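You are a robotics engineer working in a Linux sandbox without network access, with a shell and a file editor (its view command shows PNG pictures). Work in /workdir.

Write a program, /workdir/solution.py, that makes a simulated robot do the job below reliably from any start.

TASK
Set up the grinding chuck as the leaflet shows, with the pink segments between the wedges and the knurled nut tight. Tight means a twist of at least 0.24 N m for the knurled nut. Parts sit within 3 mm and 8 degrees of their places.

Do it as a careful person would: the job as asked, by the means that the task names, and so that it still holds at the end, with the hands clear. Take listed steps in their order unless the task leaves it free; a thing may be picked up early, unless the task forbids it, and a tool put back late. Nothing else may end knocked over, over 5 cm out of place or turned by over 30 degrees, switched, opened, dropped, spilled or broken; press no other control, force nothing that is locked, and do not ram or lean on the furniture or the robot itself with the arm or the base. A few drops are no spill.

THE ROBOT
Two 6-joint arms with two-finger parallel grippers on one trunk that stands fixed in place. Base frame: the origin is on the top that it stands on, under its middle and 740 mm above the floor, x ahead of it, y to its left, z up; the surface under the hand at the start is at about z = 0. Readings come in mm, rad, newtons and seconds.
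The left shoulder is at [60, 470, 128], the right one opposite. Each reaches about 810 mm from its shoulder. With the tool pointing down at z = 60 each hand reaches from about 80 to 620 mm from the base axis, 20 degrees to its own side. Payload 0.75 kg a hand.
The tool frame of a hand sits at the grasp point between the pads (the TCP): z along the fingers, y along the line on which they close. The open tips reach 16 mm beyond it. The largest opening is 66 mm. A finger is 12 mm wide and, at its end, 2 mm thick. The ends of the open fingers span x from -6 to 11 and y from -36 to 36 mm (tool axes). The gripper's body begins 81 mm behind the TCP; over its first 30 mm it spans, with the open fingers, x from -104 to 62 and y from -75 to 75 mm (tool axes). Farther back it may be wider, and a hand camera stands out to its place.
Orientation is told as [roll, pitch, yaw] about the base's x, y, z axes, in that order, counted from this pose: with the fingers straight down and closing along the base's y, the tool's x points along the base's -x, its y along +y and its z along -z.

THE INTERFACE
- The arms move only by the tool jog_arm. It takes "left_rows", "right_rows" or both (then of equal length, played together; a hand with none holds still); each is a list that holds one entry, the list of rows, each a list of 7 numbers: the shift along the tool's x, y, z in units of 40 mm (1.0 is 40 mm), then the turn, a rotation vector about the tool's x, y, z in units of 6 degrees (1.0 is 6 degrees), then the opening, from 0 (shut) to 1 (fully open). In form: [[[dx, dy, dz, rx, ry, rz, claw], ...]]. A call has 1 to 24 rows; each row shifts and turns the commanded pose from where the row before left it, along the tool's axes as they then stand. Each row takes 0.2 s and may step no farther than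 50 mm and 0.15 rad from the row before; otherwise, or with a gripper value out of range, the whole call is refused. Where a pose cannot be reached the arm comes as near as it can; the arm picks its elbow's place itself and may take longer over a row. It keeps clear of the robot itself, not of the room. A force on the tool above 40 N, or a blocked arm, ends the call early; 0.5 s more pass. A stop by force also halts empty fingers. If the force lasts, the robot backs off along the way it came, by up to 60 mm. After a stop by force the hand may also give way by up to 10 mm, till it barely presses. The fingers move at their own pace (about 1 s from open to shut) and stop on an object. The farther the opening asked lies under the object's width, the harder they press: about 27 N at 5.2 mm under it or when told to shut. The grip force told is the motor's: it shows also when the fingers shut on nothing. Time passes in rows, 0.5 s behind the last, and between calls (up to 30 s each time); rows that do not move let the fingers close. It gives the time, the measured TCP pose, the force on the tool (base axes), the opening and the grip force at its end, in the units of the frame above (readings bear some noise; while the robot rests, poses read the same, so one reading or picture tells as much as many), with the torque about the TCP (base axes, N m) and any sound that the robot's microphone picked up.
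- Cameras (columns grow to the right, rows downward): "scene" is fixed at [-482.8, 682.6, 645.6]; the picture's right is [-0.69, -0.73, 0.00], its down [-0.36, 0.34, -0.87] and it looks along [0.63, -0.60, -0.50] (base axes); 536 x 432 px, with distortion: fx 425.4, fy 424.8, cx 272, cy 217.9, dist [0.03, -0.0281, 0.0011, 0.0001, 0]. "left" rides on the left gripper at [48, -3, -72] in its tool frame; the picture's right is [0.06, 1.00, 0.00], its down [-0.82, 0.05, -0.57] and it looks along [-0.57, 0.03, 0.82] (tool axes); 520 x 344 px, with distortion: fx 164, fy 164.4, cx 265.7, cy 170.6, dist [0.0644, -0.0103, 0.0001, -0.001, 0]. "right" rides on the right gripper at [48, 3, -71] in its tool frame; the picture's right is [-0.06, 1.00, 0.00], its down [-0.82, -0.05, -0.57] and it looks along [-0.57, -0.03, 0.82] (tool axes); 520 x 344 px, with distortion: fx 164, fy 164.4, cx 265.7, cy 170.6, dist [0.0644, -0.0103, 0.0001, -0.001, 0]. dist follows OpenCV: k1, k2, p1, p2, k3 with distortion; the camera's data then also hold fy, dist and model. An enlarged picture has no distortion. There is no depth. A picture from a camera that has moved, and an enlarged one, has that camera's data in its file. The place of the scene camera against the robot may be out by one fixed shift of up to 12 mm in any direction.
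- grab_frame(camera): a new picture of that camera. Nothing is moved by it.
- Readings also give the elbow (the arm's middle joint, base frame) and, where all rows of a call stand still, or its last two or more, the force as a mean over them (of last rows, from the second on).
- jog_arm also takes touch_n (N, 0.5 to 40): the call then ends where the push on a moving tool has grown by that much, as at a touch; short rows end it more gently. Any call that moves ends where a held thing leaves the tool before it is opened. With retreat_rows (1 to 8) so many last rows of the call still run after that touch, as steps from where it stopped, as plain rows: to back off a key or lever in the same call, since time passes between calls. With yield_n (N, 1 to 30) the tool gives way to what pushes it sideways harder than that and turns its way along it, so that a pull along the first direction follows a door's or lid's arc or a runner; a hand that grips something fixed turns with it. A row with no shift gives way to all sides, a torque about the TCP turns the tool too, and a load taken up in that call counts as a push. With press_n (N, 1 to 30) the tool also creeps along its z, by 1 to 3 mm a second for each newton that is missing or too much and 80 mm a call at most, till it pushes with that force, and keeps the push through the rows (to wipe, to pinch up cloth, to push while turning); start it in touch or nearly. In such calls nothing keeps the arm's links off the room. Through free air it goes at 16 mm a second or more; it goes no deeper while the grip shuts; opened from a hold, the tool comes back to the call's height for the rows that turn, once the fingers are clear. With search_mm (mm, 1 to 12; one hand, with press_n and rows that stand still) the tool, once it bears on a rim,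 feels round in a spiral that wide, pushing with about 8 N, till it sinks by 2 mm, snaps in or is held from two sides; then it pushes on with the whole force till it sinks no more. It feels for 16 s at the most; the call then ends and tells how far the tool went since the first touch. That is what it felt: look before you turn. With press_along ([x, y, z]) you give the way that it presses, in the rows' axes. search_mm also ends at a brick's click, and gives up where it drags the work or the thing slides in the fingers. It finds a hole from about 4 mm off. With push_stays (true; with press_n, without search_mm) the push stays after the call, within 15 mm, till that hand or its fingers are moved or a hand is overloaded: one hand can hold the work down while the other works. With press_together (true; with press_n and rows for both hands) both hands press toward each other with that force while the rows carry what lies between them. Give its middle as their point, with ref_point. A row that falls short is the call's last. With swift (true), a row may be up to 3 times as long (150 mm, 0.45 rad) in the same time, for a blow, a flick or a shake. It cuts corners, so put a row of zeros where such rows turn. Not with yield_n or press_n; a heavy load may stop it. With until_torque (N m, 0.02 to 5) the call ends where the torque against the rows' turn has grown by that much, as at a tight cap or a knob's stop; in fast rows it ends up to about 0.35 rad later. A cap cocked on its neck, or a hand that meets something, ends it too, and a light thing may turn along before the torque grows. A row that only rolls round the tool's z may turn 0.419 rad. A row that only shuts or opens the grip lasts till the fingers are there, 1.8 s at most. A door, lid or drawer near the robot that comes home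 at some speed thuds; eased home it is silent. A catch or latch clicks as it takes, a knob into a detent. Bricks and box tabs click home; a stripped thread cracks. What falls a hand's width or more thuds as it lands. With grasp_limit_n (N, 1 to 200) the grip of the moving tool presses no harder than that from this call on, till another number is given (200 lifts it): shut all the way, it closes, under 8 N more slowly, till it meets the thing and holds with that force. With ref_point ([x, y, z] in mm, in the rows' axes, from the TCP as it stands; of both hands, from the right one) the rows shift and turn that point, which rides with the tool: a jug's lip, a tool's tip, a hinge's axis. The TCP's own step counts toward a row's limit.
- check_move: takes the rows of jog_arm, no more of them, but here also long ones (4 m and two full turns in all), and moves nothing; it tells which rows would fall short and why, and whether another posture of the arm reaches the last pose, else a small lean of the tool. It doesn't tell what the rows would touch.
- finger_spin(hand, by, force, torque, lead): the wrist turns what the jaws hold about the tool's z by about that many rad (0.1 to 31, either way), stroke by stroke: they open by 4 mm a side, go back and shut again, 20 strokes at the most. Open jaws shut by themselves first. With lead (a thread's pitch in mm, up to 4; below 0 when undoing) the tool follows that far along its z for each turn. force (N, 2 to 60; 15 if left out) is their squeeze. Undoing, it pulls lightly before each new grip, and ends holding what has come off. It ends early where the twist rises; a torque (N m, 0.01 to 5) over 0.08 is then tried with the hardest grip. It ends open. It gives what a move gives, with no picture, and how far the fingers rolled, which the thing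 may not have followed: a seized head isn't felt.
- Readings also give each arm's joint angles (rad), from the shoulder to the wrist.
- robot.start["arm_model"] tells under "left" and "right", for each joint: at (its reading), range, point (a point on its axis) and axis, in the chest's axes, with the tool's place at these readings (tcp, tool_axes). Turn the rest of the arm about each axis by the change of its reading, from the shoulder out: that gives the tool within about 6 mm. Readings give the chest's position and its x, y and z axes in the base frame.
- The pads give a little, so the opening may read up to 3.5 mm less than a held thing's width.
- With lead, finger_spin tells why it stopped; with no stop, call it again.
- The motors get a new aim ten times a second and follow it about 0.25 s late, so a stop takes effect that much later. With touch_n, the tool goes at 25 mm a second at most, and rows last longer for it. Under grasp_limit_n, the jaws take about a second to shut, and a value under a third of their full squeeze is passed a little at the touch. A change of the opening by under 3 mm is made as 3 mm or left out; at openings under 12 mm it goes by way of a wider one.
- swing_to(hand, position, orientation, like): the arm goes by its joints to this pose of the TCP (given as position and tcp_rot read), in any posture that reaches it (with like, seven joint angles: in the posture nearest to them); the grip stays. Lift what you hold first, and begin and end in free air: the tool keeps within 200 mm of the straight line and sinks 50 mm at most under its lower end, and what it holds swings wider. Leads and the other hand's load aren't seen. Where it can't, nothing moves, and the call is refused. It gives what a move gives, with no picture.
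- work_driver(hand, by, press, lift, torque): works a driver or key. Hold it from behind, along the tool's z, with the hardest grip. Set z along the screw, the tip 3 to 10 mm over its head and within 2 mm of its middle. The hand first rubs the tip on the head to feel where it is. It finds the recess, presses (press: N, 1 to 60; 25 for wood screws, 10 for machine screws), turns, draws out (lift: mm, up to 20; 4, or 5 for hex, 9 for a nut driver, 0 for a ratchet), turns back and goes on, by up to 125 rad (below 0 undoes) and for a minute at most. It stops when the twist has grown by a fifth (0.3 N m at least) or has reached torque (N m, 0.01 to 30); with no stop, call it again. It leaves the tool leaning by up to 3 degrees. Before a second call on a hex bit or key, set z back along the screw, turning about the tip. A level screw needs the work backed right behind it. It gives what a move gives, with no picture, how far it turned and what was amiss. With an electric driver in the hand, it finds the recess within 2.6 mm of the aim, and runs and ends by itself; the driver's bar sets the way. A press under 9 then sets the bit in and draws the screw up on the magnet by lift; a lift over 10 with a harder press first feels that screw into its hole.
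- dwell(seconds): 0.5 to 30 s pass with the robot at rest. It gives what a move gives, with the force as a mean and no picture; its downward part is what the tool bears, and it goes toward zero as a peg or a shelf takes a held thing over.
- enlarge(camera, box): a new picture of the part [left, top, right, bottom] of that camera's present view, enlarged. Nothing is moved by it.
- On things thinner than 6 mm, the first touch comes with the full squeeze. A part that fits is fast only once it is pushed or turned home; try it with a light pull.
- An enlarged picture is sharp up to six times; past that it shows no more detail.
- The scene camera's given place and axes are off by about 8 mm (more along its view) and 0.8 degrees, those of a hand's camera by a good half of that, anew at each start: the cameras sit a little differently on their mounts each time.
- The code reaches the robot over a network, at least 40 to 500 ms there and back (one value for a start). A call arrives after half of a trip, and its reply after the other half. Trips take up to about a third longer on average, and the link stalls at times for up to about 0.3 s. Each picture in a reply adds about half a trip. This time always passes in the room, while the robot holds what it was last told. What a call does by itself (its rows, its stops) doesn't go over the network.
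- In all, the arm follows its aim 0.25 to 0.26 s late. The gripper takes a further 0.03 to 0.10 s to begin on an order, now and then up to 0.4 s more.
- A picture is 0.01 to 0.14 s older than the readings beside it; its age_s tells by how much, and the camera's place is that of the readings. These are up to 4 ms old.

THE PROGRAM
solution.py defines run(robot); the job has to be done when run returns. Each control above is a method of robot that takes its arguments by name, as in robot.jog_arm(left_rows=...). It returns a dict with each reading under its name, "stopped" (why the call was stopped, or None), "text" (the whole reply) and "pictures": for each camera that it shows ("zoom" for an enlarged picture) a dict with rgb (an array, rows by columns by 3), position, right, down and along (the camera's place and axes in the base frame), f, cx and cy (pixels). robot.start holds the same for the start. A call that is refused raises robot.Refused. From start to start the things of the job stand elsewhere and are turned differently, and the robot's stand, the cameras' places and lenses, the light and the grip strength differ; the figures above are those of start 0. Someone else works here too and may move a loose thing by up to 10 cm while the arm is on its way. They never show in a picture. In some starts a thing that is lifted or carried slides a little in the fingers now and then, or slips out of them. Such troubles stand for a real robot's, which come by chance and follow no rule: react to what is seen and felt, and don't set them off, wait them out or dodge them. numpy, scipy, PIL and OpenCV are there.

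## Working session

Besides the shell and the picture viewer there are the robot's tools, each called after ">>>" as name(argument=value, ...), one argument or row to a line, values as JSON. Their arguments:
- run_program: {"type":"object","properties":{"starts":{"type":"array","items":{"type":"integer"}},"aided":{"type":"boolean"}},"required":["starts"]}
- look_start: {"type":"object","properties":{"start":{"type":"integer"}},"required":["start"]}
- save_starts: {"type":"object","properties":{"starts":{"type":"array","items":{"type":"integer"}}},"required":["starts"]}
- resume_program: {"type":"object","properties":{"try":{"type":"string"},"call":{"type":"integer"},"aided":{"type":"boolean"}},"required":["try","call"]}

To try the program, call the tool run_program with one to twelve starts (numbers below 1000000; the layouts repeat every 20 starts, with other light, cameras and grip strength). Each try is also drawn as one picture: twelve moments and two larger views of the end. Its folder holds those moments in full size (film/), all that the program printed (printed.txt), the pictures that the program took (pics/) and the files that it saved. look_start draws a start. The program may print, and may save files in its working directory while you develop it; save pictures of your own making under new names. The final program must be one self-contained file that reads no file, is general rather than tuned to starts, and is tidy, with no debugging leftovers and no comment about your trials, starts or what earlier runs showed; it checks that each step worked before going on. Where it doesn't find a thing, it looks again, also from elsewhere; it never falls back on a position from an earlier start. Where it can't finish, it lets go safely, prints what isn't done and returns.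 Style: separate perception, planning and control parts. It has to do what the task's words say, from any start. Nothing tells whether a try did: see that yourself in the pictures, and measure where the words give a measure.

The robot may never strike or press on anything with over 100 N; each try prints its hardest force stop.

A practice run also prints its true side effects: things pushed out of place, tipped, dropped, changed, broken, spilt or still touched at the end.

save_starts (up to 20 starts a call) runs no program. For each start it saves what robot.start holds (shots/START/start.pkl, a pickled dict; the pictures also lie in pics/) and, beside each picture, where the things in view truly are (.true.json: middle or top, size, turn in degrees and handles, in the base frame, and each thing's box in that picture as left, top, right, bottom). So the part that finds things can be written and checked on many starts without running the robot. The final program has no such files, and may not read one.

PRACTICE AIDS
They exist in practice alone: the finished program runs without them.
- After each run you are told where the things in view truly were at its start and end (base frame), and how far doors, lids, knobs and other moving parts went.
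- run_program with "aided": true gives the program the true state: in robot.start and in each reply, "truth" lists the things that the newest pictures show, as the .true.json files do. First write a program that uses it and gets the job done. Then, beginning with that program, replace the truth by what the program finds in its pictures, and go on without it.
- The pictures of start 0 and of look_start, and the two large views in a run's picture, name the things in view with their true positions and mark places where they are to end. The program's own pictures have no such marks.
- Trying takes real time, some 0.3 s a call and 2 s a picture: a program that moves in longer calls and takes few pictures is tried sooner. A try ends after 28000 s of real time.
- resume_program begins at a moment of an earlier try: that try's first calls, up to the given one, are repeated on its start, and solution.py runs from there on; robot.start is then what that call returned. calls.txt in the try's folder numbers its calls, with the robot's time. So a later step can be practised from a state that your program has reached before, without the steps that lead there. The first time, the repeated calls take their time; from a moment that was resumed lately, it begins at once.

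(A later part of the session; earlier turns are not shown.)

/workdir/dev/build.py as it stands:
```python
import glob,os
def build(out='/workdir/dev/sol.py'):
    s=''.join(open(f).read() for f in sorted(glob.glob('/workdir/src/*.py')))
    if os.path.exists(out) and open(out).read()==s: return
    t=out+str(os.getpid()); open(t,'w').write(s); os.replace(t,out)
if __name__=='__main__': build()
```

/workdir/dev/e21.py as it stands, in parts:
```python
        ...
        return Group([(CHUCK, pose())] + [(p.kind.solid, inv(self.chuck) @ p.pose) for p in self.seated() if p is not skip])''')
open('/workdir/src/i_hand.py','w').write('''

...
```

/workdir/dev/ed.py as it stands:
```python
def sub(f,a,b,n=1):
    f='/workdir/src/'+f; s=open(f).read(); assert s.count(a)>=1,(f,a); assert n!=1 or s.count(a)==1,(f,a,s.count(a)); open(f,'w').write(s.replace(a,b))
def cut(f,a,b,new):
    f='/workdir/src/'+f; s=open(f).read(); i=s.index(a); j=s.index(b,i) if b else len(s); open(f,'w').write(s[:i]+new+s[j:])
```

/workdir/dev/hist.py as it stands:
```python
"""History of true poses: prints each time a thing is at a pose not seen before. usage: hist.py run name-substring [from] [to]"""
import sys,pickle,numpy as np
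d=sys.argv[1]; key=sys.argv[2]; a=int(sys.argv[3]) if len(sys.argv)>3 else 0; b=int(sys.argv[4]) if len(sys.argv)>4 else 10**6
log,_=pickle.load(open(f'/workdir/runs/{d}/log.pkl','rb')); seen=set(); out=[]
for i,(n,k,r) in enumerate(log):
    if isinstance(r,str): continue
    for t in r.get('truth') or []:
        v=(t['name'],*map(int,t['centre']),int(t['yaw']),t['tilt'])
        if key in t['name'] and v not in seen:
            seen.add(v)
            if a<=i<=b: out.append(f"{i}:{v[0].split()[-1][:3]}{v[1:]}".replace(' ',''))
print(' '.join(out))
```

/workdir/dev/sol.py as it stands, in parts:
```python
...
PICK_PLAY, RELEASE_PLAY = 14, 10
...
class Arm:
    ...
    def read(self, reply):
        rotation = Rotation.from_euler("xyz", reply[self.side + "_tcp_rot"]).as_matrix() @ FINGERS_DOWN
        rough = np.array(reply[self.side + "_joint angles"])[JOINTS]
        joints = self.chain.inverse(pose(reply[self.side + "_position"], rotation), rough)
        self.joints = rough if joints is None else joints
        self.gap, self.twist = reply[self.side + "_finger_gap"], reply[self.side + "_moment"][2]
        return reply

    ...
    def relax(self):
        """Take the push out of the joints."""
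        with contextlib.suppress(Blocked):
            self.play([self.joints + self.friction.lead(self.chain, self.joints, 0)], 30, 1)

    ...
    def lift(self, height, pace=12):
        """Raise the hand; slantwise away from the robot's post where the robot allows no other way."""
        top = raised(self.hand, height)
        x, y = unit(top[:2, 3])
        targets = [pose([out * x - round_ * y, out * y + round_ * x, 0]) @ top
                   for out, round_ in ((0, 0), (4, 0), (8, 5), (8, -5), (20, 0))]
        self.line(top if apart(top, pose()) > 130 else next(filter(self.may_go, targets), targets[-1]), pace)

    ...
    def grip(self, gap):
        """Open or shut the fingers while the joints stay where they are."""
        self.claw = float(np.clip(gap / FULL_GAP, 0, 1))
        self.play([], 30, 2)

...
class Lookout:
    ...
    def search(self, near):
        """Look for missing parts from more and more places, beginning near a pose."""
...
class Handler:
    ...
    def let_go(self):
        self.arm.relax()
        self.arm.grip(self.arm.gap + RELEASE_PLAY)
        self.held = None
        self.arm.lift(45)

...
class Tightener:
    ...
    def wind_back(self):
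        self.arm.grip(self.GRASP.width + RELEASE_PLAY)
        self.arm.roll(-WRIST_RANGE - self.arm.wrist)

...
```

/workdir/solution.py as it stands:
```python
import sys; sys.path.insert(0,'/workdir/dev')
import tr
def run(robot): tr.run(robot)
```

```bash
cd /workdir; rm -rf runs/*/pics; for s in 103 106 114; do echo "--- $s"; cat runs/021_start$s/printed.txt; grep -E "TROUBLE|STOP|Trace" runs/021_start$s/trace.txt | cut -c1-150; grep -A7 inspect runs/021_start$s/trace.txt | grep -E "inspect|seat seg" | head -7; awk '/== knurled/{p=1} p' runs/021_start$s/trace.txt | grep -v -E " held| part" | cut -c1-130; done
```

```text
--- 103
686  STOP stopped in row 15 (right hand): the torque grew by the amount asked; the co [-0.2, 1.8, 1.5] [164.8   1.6  77.5]
526  inspect 0.6 [166.    1.9   0.1   0.1   0.1   0.2]
526  seat segment 3 True 0.76 196 [ 0.1  0.4 -1.   0.3  0.2 -0.2]
526  seat segment 4 True 0.72 172 [ 0.2 -0.9  0.5  0.3 -0.3 -0.3]
526  seat segment 2 True 0.89 37 [-0.4  0.7 -0.6 -0.1  0.2 -0.2]
526  seat segment 5 True 0.73 209 [-0.2  0.7  0.4  0.4 -0.5  0.7]
526  seat segment 1 True 0.72 122 [-1.  -0.5 -0.8 -0.3  0.  -0.1]
526  seat segment 0 True 0.68 196 [-0.  -0.4  0.4 -0.4 -0.2 -0. ]
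608 == knurled nut right seat 0 tilt 0 0 width 32 from [ 223.7 -186.3    7.6] up 1.0 t 745
625  aim [ 1.8  1.1 19.8  0.5  0.2 -0.6] chuck 0.46 [ 0.3  0.4 -0.5  0.5 -0.1  0.2]
630  aim [-0.3 -0.  16.6  0.3 -0.  -0.1] chuck 0.45 [ 0.3  0.2 -0.8  0.5 -0.   0.2]
632  lower 0.6 [2.4, 15.3, 16.4]
634  aim [-0.1 -0.6  8.3  0.7 -0.  -0. ] chuck 0.44 [ 0.3 -0.1 -0.6  0.5 -0.1  0.2]
638  aim [ 0.1 -0.5  7.1  0.5  0.2 33.3] chuck 0.46 [-0.2 -0.  -0.8  0.3  0.   0.1]
643  seat nut 0 True 0.83 322 [-0.   0.6  7.3 -0.6  0.1 -0.1]
643 == tighten t 791
657  regrip 0.84 6.23
659  stroke False 30.9 0.2 [-3.5, -16.6, -1.6]
664  regrip 0.83 4.79
666  stroke False 30.9 0.7 [0.9, 0.7, -0.1]
670  regrip 0.82 3.41
672  stroke False 31.1 0.2 [-1.4, -8.3, 0.2]
677  regrip 0.81 2.2
679  stroke False 31.1 1.1 [-0.8, -7.5, -2.4]
684  regrip 0.8 0.59
686  STOP stopped in row 15 (right hand): the torque grew by the amount asked; the co [-0.2, 1.8, 1.5] [164.8   1.6  77.5]
686  stroke True 30.9 1.0 [-0.2, 1.8, 1.5]
697  regrip 0.81 -0.38
706  tighten 0.408 -2.25 0.3 33.1
712  inspect 0.52 [165.3   2.1  -0.2   0.2  -0.1   0.2]
712  seat segment 3 True 0.73 189 [ 0.1  0.5  0.   0.2 -0.1 -0.2]
712  seat segment 4 True 0.87 48 [ 0.4 -0.9  0.1 -0.  -0.3 -0.5]
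712  seat segment 2 True 0.66 183 [-0.4  0.9 -0.5  0.2  0.1 -0.3]
712  seat segment 5 True 0.78 142 [ 0.1  0.9 -0.6  0.2 -0.3  0.5]
712  seat segment 1 True 0.66 223 [-0.9 -0.7 -0.  -0.3 -0.3 -0.2]
712  seat segment 0 True 0.67 190 [-0.  -0.4  0.8 -0.2 -0.1 -0.1]
715 end t 916 cpu 44
--- 106
689  STOP stopped in row 14 (right hand): the torque grew by the amount asked; the co [-0.4, -2.0, 0.1] [163.6  -1.3  79.7]
526  inspect 0.53 [164.4   1.   -0.1   0.4   0.6  -1.2]
526  seat segment 3 True 0.69 187 [-0.1 -1.  -0.9  0.3  0.5  0.4]
526  seat segment 4 True 0.7 169 [-0.2  1.3  0.7  0.7 -0.2  1. ]
526  seat segment 2 True hidden
526  seat segment 5 True 0.68 197 [-0.1  0.7  1.2  0.4 -0.9 -0. ]
526  seat segment 1 True 0.7 124 [ 0.1 -0.9 -0.3 -0.7  0.  -0.2]
526  seat segment 0 True 0.66 202 [ 0.2 -0.6  0.6 -0.5 -0.5 -0.4]
613 == knurled nut right seat 0 tilt 1 0 width 32 from [ 238.3 -223.1    7.7] up 1.0 t 920
631  aim [-0.9  0.7 18.9  0.1  0.2  0.5] chuck 0.51 [ 0.8  0.2  0.   0.1  0.1 -0.9]
636  aim [-0.1 -0.2 17.  -0.  -0.  -0.1] chuck 0.51 [ 0.4  0.2 -0.2  0.1  0.1 -0.9]
638  lower -0.3 [2.2, 9.0, 11.9]
640  aim [ 0.2 -0.3  8.3  0.2  0.3 -0.4] chuck 0.5 [ 0.8 -0.3 -0.4  0.   0.1 -1. ]
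644  aim [ 0.5 -0.4  6.7  0.1  0.4 34.1] chuck 0.47 [ 0.1 -1.4 -0.3 -0.1  0.2 -0.9]
649  seat nut 0 True 0.8 318 [-0.5  0.5  7.4 -0.3 -0.3 -0.1]
649 == tighten t 975
661  regrip 0.79 6.54
663  stroke False 31.1 0.4 [-0.3, -4.1, -3.1]
668  regrip 0.78 5.01
670  stroke False 31.1 0.2 [-0.9, -2.2, 0.1]
674  regrip 0.77 3.54
676  stroke False 31.1 0.1 [2.2, 7.4, 0.6]
680  regrip 0.76 2.43
682  stroke False 30.9 0.1 [1.0, 0.3, 0.3]
687  regrip 0.75 0.91
689  STOP stopped in row 14 (right hand): the torque grew by the amount asked; the co [-0.4, -2.0, 0.1] [163.6  -1.3  79.7]
689  stroke True 30.9 0.7 [-0.4, -2.0, 0.1]
701  regrip 0.74 0.03
710  tighten 0.401 -2.23 0.3 32.7
715  inspect 0.46 [163.8  -1.    0.2  -0.3  -0.1  -1.9]
715  seat segment 2 True 0.57 195 [-0.3 -0.1  1.2 -0.1 -0.4  0.9]
715  seat segment 3 True 0.6 191 [-0.3 -0.4  0.7 -0.2  0.1  0.6]
715  seat segment 4 True 0.83 61 [-0.1  1.6  0.5  0.2  0.1  0.9]
715  seat segment 5 True 0.66 133 [-0.4  0.7 -0.2 -0.1 -0.   0.4]
715  seat segment 1 True 0.59 229 [-0.5 -0.4  2.1 -0.3 -0.4  0.2]
715  seat segment 0 True 0.58 193 [-0.2  0.1  1.1  0.1 -0.2 -0.1]
718 end t 1112 cpu 52
--- 114
672  STOP stopped in row 15 (right hand): the torque grew by the amount asked; the co [-0.3, 2.9, 1.0] [156.2   0.2  80.6]
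504  inspect 0.51 [156.4   0.4  -0.2   0.1   0.1   0.5]
504  seat segment 3 True 0.71 188 [-0.1 -0.7 -0.5  0.2  0.3  0.4]
504  seat segment 2 True hidden
504  seat segment 1 True 0.73 90 [ 0.2  1.  -0.3 -0.3  0.   0.5]
504  seat segment 4 True 0.67 168 [-0.4  0.1  1.1  0.1 -0.2  0.9]
504  seat segment 5 True 0.59 205 [-0.1 -0.3  1.7 -0.4 -0.3  1. ]
504  seat segment 0 True 0.67 189 [-0.7 -0.7  0.2 -0.3 -0.3  0.4]
590 == knurled nut right seat 0 tilt 0 0 width 32 from [ 220.9 -241.4    7.6] up 1.0 t 688
608  aim [-0.5  0.9 18.4  0.3 -0.5 -0.1] chuck 0.42 [-0.  -0.2 -0.8  0.3 -0.5 -0.2]
611  aim [-0.2  0.2 17.5  0.1  0.  -0.2] chuck 0.4 [ 0.   0.1 -1.   0.4 -0.5 -0.1]
614  lower -0.1 [1.1, 11.1, 13.7]
616  aim [-0.8 -0.8  8.4  0.6 -0.4 -0.1] chuck 0.42 [-0.   0.  -1.3  0.5 -0.6 -0.2]
620  aim [ 0.1 -0.5  6.5  0.4  0.1 33.7] chuck 0.4 [-0.  -0.3 -0.6  0.3  0.   0.2]
625  seat nut 0 True 0.84 319 [ 0.4  0.8  7.3 -0.5  0.3  0.1]
625 == tighten t 731
641  regrip 0.86 5.87
643  stroke False 31.1 0.4 [0.0, 1.5, 0.4]
648  regrip 0.84 4.55
650  stroke False 30.7 0.6 [-1.7, -3.5, -0.5]
654  regrip 0.83 3.34
656  stroke False 31.1 0.5 [0.8, 7.4, -0.3]
664  regrip 0.83 1.78
666  stroke False 31.1 0.2 [0.6, -1.1, -0.3]
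670  regrip 0.82 0.64
672  STOP stopped in row 15 (right hand): the torque grew by the amount asked; the co [-0.3, 2.9, 1.0] [156.2   0.2  80.6]
672  stroke True 31.1 0.2 [-0.3, 2.9, 1.0]
676  regrip 0.83 -0.43
684  tighten 0.381 -2.34 0.4 32.9
690  inspect 0.52 [156.5   0.1   0.2   0.2  -0.    0.8]
690  seat segment 2 True 0.66 194 [ 0.3  0.1 -0.9  0.1 -0.1  0. ]
690  seat segment 3 True 0.73 205 [ 0.3 -1.4 -0.4 -0.  -0.2 -0.1]
690  seat segment 1 True 0.63 239 [ 0.7  0.5 -0.6 -0.4  0.1 -0.5]
690  seat segment 4 True 0.86 55 [-0.2 -0.5 -0.7 -0.  -0.2  0.1]
690  seat segment 5 True 0.8 131 [ 0.3  0.3 -0.9  0.1 -0.2  0.5]
690  seat segment 0 True 0.69 183 [-0.7 -0.6  0.3 -0.2 -0.1 -0. ]
693 end t 855 cpu 39
```

View /workdir/runs/021_start114/film.png

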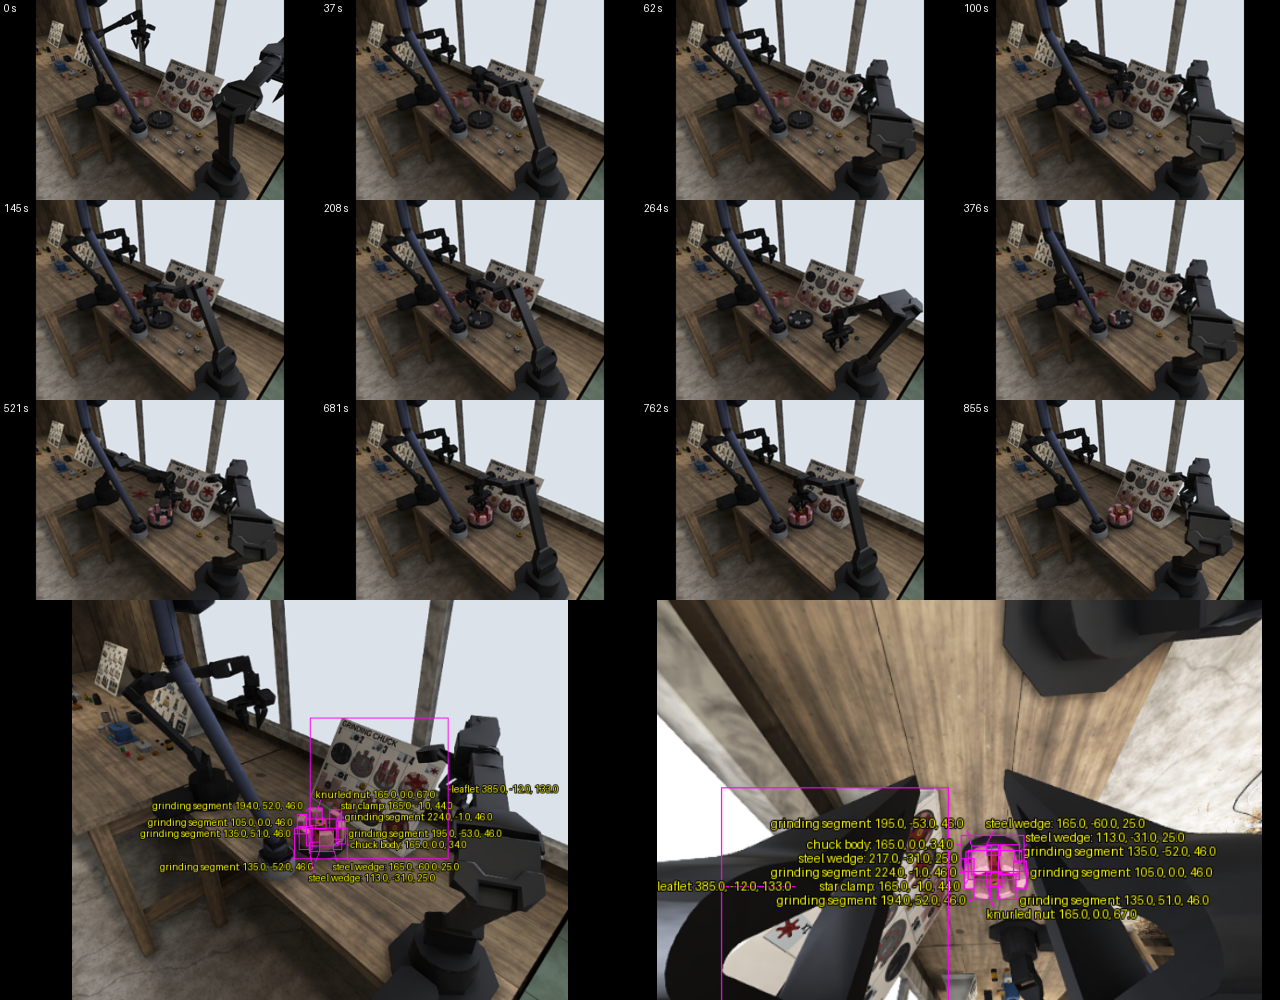

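```bash
cd /workdir; python3 dev/lg.py 021_start114 671 688 | sed -E 's/\[[^]]*\] rz/rz/; s/ t [0-9.]+ \[[^]]*\]//' | cut -c1-170; python3 dev/lg.py 021_start103 685 709 | sed -E 's/\[[^]]*\] rz/rz/; s/ t [0-9.]+ \[[^]]*\]//' | cut -c1-170; python3 dev/hist.py 021_start106 chuck
```

```text
671 jog r 2 rz 0.0 q -2.84 M -0.04 [165.0, 0.0] F [1.4, 6.5, -0.8] gap 31.1 32.9 ('nut', [165.0, 0.0, 68.0], -80.0)   
672 jog r 18 rz 5.69 q 1.415 M -0.27 [165.0, 0.0] F [-0.3, 2.9, 1.0] gap 31.1 33.1 ('nut', [165.0, 0.0, 67.0], 44.0) stopped in row 15 (right hand): the torque grew by th
673 jog r 2 rz 0.0 q 1.386 M -0.05 [165.0, 0.0] F [-1.5, -2.5, -2.1] gap 42.2 0.0 ('nut', [165.0, 0.0, 67.0], 44.0)   
674 jog r 13 rz -4.24 q -2.841 M -0.04 [165.0, 0.0] F [-0.1, 4.3, 2.4] gap 42.2 0.1 ('nut', [165.0, 0.0, 67.0], 44.0)   
676 jog r 2 rz -0.02 q -2.862 M -0.03 [165.0, 0.0] F [1.9, 7.9, -5.8] gap 42.2 0.0 ('nut', [165.0, 0.0, 67.0], 44.0)   
677 jog r 1 rz 0.08 q -2.794 M 0.07 [165.0, 0.0] F [0.8, 7.8, -5.2] gap 42.2 0.0 ('nut', [165.0, 0.0, 67.0], 44.0)   
678 jog r 1 rz 0.08 q -2.717 M 0.0 [165.0, 0.0] F [0.4, 8.6, -3.8] gap 42.2 0.1 ('nut', [165.0, 0.0, 67.0], 44.0)   
679 jog r 1 rz 0.08 q -2.641 M 0.06 [165.0, 0.0] F [1.8, 14.7, -2.0] gap 42.2 0.1 ('nut', [165.0, 0.0, 67.0], 44.0)   
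680 jog r 1 rz 0.08 q -2.557 M 0.0 [165.0, 0.0] F [2.6, 10.2, -2.9] gap 42.2 0.1 ('nut', [165.0, 0.0, 67.0], 44.0)   
681 jog r 2 rz 0.0 q -2.553 M 0.06 [165.0, 0.0] F [-1.6, -5.4, -6.5] gap 31.1 33.0 ('nut', [165.0, 0.0, 67.0], 44.0)   
682 jog r 1 rz 0.08 q -2.498 M 0.38 [165.0, 0.0] F [1.1, 7.4, -2.5] gap 31.1 32.5 ('nut', [165.0, 0.0, 67.0], 43.0)   
683 jog r 1 rz 0.08 q -2.423 M 0.45 [165.0, 0.0] F [0.1, 1.8, -3.3] gap 31.1 33.0 ('nut', [165.0, 0.0, 67.0], 40.0)   
684 jog r 1 rz 0.08 q -2.34 M 0.41 [165.0, 0.0] F [4.2, 16.4, -0.1] gap 31.1 32.9 ('nut', [165.0, 0.0, 67.0], 36.0)   
685 jog r 2 rz -0.06 q -2.346 M -0.28 [165.0, 0.0] F [-0.6, 4.0, -12.0] gap 31.1 33.0 ('nut', [165.0, 0.0, 67.0], 36.0)   
686 jog r 2 rz 0.0 q -2.363 M -0.02 [165.0, 0.0] F [0.1, 2.1, -7.2] gap 41.8 0.0 ('nut', [165.0, 0.0, 67.0], 36.0)   
687 jog r 7 rz -0.01 q -2.395 M -0.02 [165.0, 0.0] F [-0.6, -2.0, -9.4] gap 41.8 0.0 ('nut', [165.0, 0.0, 67.0], 36.0)   
688 jog r 24 rz 2.32 q -0.075 M 0.03 [165.0, 0.0] F [-1.8, -8.9, -4.1] gap 41.8 0.0 ('nut', [165.0, 0.0, 67.0], 36.0)   
685 jog r 2 rz 0.0 q -2.841 M -0.07 [165.0, 0.0] F [3.0, 9.8, 1.8] gap 31.1 33.2 ('nut', [165.0, 0.0, 68.0], -101.0)   
686 jog r 18 rz 5.69 q 1.23 M -0.27 [165.0, 0.0] F [-0.2, 1.8, 1.5] gap 30.9 33.1 ('nut', [165.0, 0.0, 67.0], 29.0) stopped in row 15 (right hand): the torque grew by the
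687 jog r 2 rz 0.0 q 1.211 M -0.04 [165.0, 0.0] F [-2.2, -9.2, -2.2] gap 42.0 0.1 ('nut', [165.0, 0.0, 67.0], 29.0)   
688 jog r 13 rz -4.06 q -2.845 M -0.01 [165.0, 0.0] F [-2.5, -7.8, -1.8] gap 42.0 0.0 ('nut', [165.0, 0.0, 67.0], 29.0)   
690 jog r 4 rz -0.01 q -2.869 M -0.02 [165.0, 0.0] F [0.9, 6.9, -6.4] gap 42.0 0.0 ('nut', [165.0, 0.0, 67.0], 29.0)   
691 jog r 3 rz -0.0 q -2.871 M -0.01 [165.0, 0.0] F [1.3, 4.9, 2.2] gap 42.0 0.0 ('nut', [165.0, 0.0, 67.0], 29.0)   
692 jog r 3 rz 0.01 q -2.862 M 0.0 [165.0, 0.0] F [2.6, 12.5, -1.8] gap 42.0 0.1 ('nut', [165.0, 0.0, 67.0], 29.0)   
693 jog r 3 rz 0.01 q -2.857 M 0.03 [165.0, 0.0] F [1.4, 8.4, -3.9] gap 42.0 0.1 ('nut', [165.0, 0.0, 67.0], 29.0)   
694 jog r 3 rz 0.0 q -2.855 M 0.02 [165.0, 0.0] F [-2.2, -6.3, -0.5] gap 42.0 0.1 ('nut', [165.0, 0.0, 67.0], 29.0)   
695 jog r 3 rz 0.0 q -2.852 M 0.04 [165.0, 0.0] F [0.8, 7.7, 2.8] gap 42.0 0.0 ('nut', [165.0, 0.0, 67.0], 29.0)   
696 jog r 3 rz -0.0 q -2.848 M -0.02 [165.0, 0.0] F [3.1, 11.9, 3.8] gap 42.0 0.1 ('nut', [165.0, 0.0, 67.0], 29.0)   
697 jog r 2 rz -0.01 q -2.855 M -0.07 [165.0, 0.0] F [4.7, 21.5, -0.7] gap 42.0 0.1 ('nut', [165.0, 0.0, 67.0], 29.0)   
698 jog r 1 rz 0.08 q -2.786 M 0.02 [165.0, 0.0] F [3.6, 17.3, -2.1] gap 42.0 0.1 ('nut', [165.0, 0.0, 67.0], 29.0)   
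699 jog r 1 rz 0.08 q -2.705 M 0.02 [165.0, 0.0] F [4.0, 13.5, -2.9] gap 42.0 0.1 ('nut', [165.0, 0.0, 67.0], 29.0)   
700 jog r 1 rz 0.08 q -2.623 M 0.0 [165.0, 0.0] F [2.5, 12.8, -4.0] gap 42.0 0.1 ('nut', [165.0, 0.0, 67.0], 29.0)   
701 jog r 1 rz 0.08 q -2.541 M 0.02 [165.0, 0.0] F [2.0, 7.7, -4.3] gap 42.0 0.0 ('nut', [165.0, 0.0, 67.0], 29.0)   
702 jog r 2 rz 0.0 q -2.538 M -0.04 [165.0, 0.0] F [4.7, 15.8, 0.4] gap 31.1 33.0 ('nut', [165.0, 0.0, 67.0], 29.0)   
703 jog r 1 rz 0.08 q -2.478 M 0.29 [165.0, 0.0] F [2.5, 9.5, -0.1] gap 31.3 32.7 ('nut', [165.0, 0.0, 67.0], 28.0)   
704 jog r 1 rz 0.08 q -2.403 M 0.36 [165.0, 0.0] F [5.2, 13.7, 0.3] gap 31.1 33.2 ('nut', [165.0, 0.0, 67.0], 25.0)   
705 jog r 1 rz 0.08 q -2.328 M 0.47 [165.0, 0.0] F [1.6, 4.9, -2.9] gap 30.9 33.5 ('nut', [165.0, 0.0, 67.0], 22.0)   
706 jog r 1 rz 0.08 q -2.253 M 0.44 [165.0, 0.0] F [4.1, 16.7, 0.5] gap 30.9 33.1 ('nut', [165.0, 0.0, 67.0], 19.0)   
707 jog r 2 rz -0.05 q -2.251 M -0.24 [165.0, 0.0] F [3.6, 17.7, -1.7] gap 30.9 32.6 ('nut', [165.0, 0.0, 67.0], 19.0)   
708 jog r 2 rz 0.0 q -2.264 M -0.05 [165.0, 0.0] F [3.8, 16.7, -1.5] gap 42.0 0.2 ('nut', [165.0, 0.0, 67.0], 19.0)   
709 jog r 7 rz -0.0 q -2.272 M 0.02 [165.0, 0.0] F [-1.8, -1.9, -9.3] gap 42.0 0.0 ('nut', [165.0, 0.0, 67.0], 19.0)   
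2:bod(165,0,34,-90,0) 642:bod(165,-1,34,-90,0)
```

```bash
cd /workdir/dev; python3 - <<'E'
from ed import *
sub('i_hand.py','''        self.arm.relax()
        self.arm.grip(self.GRASP.width + RELEASE_PLAY)
        self.arm.lift(45)''','''        self.arm.grip(self.GRASP.width + RELEASE_PLAY)
        self.arm.lift(45)''')
E
python3 build.py; cp ../solution.py stub.py
cat > rep.py <<'E'
"""Summary of a batch: rep.py 022"""
import sys,glob,re,pickle,numpy as np
for d in sorted(glob.glob(f'/workdir/runs/{sys.argv[1]}_*')):
    t=open(d+'/trace.txt').read().split('\n'); log,_=pickle.load(open(d+'/log.pkl','rb'))
    T=[r for n,k,r in log if not isinstance(r,str) and r.get('truth')][-1]['truth']
    ch=[x for x in T if 'chuck' in x['name']]; out=''
    if ch:
        c=np.array(ch[0]['centre'][:2]); errs=[]
        for x in T:
            z={'wedge':25,'segment':46,'clamp':44,'nut':67,'washer':56}.get(x['name'].split()[-1])
            if z:
                p=np.array(x['centre'][:2])-c; base=ch[0]['yaw']+90+(30 if z==25 else 0)
                a=np.radians(base+60*round((np.degrees(np.arctan2(p[1],p[0]))-base)/60)); g=np.array([np.cos(a),np.sin(a)])*(60 if z in(25,46) else 0)
                errs.append((round(float(np.linalg.norm(np.r_[p-g,x['centre'][2]-z])),1),x['tilt'],x['name'].split()[-1]))
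        out=f"n={len(errs)} worst {max(errs)} tilt {max(e[1] for e in errs)} chuck {c} {ch[0]['yaw']}"
    print(d.split('/')[-1],out,[l.split()[2] for l in t if ' tighten ' in l and '==' not in l],t[-2],'transfers',sum('==' in l for l in t)-1)
    for l in t:
        if re.search('TROUBLE|Trace|STOP(?!.*torque grew)(?!.*held thing)| search|seat .* False',l): print('    ',l[:140])
    p=[l for l in open(d+'/printed.txt').read().split('\n') if l and not l.startswith('Trying')]
    if p: print('    PRINTED',p)
E
python3 rep.py 021; cp sol.py ../solution.py
```

```text
021_start103  ['0.408'] 715 end t 916 cpu 44 transfers 16
021_start106  ['0.401'] 718 end t 1112 cpu 52 transfers 16
021_start114  ['0.381'] 693 end t 855 cpu 39 transfers 15
```

>>> run_program(
  starts=[121],
)

```text
start 121: the program ran to its end; ended at 1122 s after 778 calls; force stops 0; side effects: none; picture: runs/022_start121/film.png
truly, at the start (base frame, mm): steel wedge middle [25.0, -90.0, 11.0], turned 26.0 degrees; grinding segment middle [160.0, 134.0, 32.0], turned 19.0 degrees; steel wedge middle [187.0, -215.0, 11.0], turned -12.0 degrees; grinding segment middle [45.0, 116.0, 32.0], turned 2.0 degrees; steel wedge middle [45.0, -332.0, 11.0], turned 36.0 degrees; grinding segment middle [33.0, 320.0, 32.0], turned -68.0 degrees; steel wedge middle [192.0, -164.0, 11.0], turned 142.0 degrees; grinding segment middle [105.0, 179.0, 32.0], turned -23.0 degrees; steel wedge middle [196.0, -271.0, 11.0], turned 13.0 degrees; grinding segment middle [43.0, 262.0, 32.0], turned 115.0 degrees; steel wedge middle [204.0, -338.0, 11.0], turned 19.0 degrees; grinding segment middle [110.0, 344.0, 32.0], turned -117.0 degrees; star clamp middle [247.0, 347.0, 8.0], turned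 -14.0 degrees; thick washer middle [256.0, -141.0, 4.0], turned 59.0 degrees; knurled nut middle [292.0, -280.0, 8.0], turned -110.0 degrees
truly, at the end (base frame, mm): steel wedge middle [217.0, 30.0, 25.0], turned 30.0 degrees; grinding segment middle [194.0, 52.0, 46.0], turned 60.0 degrees; steel wedge middle [165.0, 60.0, 25.0], turned 90.0 degrees; grinding segment middle [134.0, 52.0, 46.0], turned 120.0 degrees; steel wedge middle [217.0, -30.0, 25.0], turned -29.0 degrees; grinding segment middle [195.0, -52.0, 46.0], turned -60.0 degrees; steel wedge middle [113.0, 30.0, 25.0], turned 150.0 degrees; grinding segment middle [135.0, -52.0, 46.0], turned -120.0 degrees; steel wedge middle [165.0, -60.0, 25.0], turned -90.0 degrees; grinding segment middle [106.0, 0.0, 46.0], turned -180.0 degrees; steel wedge middle [113.0, -30.0, 25.0], turned -150.0 degrees; grinding segment middle [223.0, -1.0, 46.0], turned 0.0 degrees; star clamp middle [165.0, -1.0, 44.0], turned -30.0 degrees; knurled nut middle [165.0, 0.0, 67.0], turned -36.0 degrees; chuck body middle [165.0, 0.0, 34.0], turned -90.0 degrees; leaflet middle [392.0, 1.0, 133.0], turned -91.0 degrees
Trying again: the steel wedge is not where it was.
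```

```bash
cd /workdir; cp solution.py dev/final_v1.py; cp dev/stub.py solution.py; rm -rf runs/*/pics; sed -i "s/T=\[r for n,k,r in log if not isinstance(r,str) and r.get('truth')\]\[-1\]\['truth'\]/T=[r for n,k,r in log if not isinstance(r,str) and any('chuck' in x['name'] for x in r.get('truth') or [])][-1]['truth']/" dev/rep.py; python3 dev/rep.py 021
```

```text
021_start103 n=15 worst (2.0, 0, 'segment') tilt 0 chuck [165.   0.] -90.0 ['0.408'] 715 end t 916 cpu 44 transfers 16
021_start106 n=15 worst (1.0, 0, 'segment') tilt 0 chuck [165.  -1.] -90.0 ['0.401'] 718 end t 1112 cpu 52 transfers 16
021_start114 n=15 worst (1.4, 0, 'wedge') tilt 0 chuck [165.   0.] -90.0 ['0.381'] 693 end t 855 cpu 39 transfers 15
```

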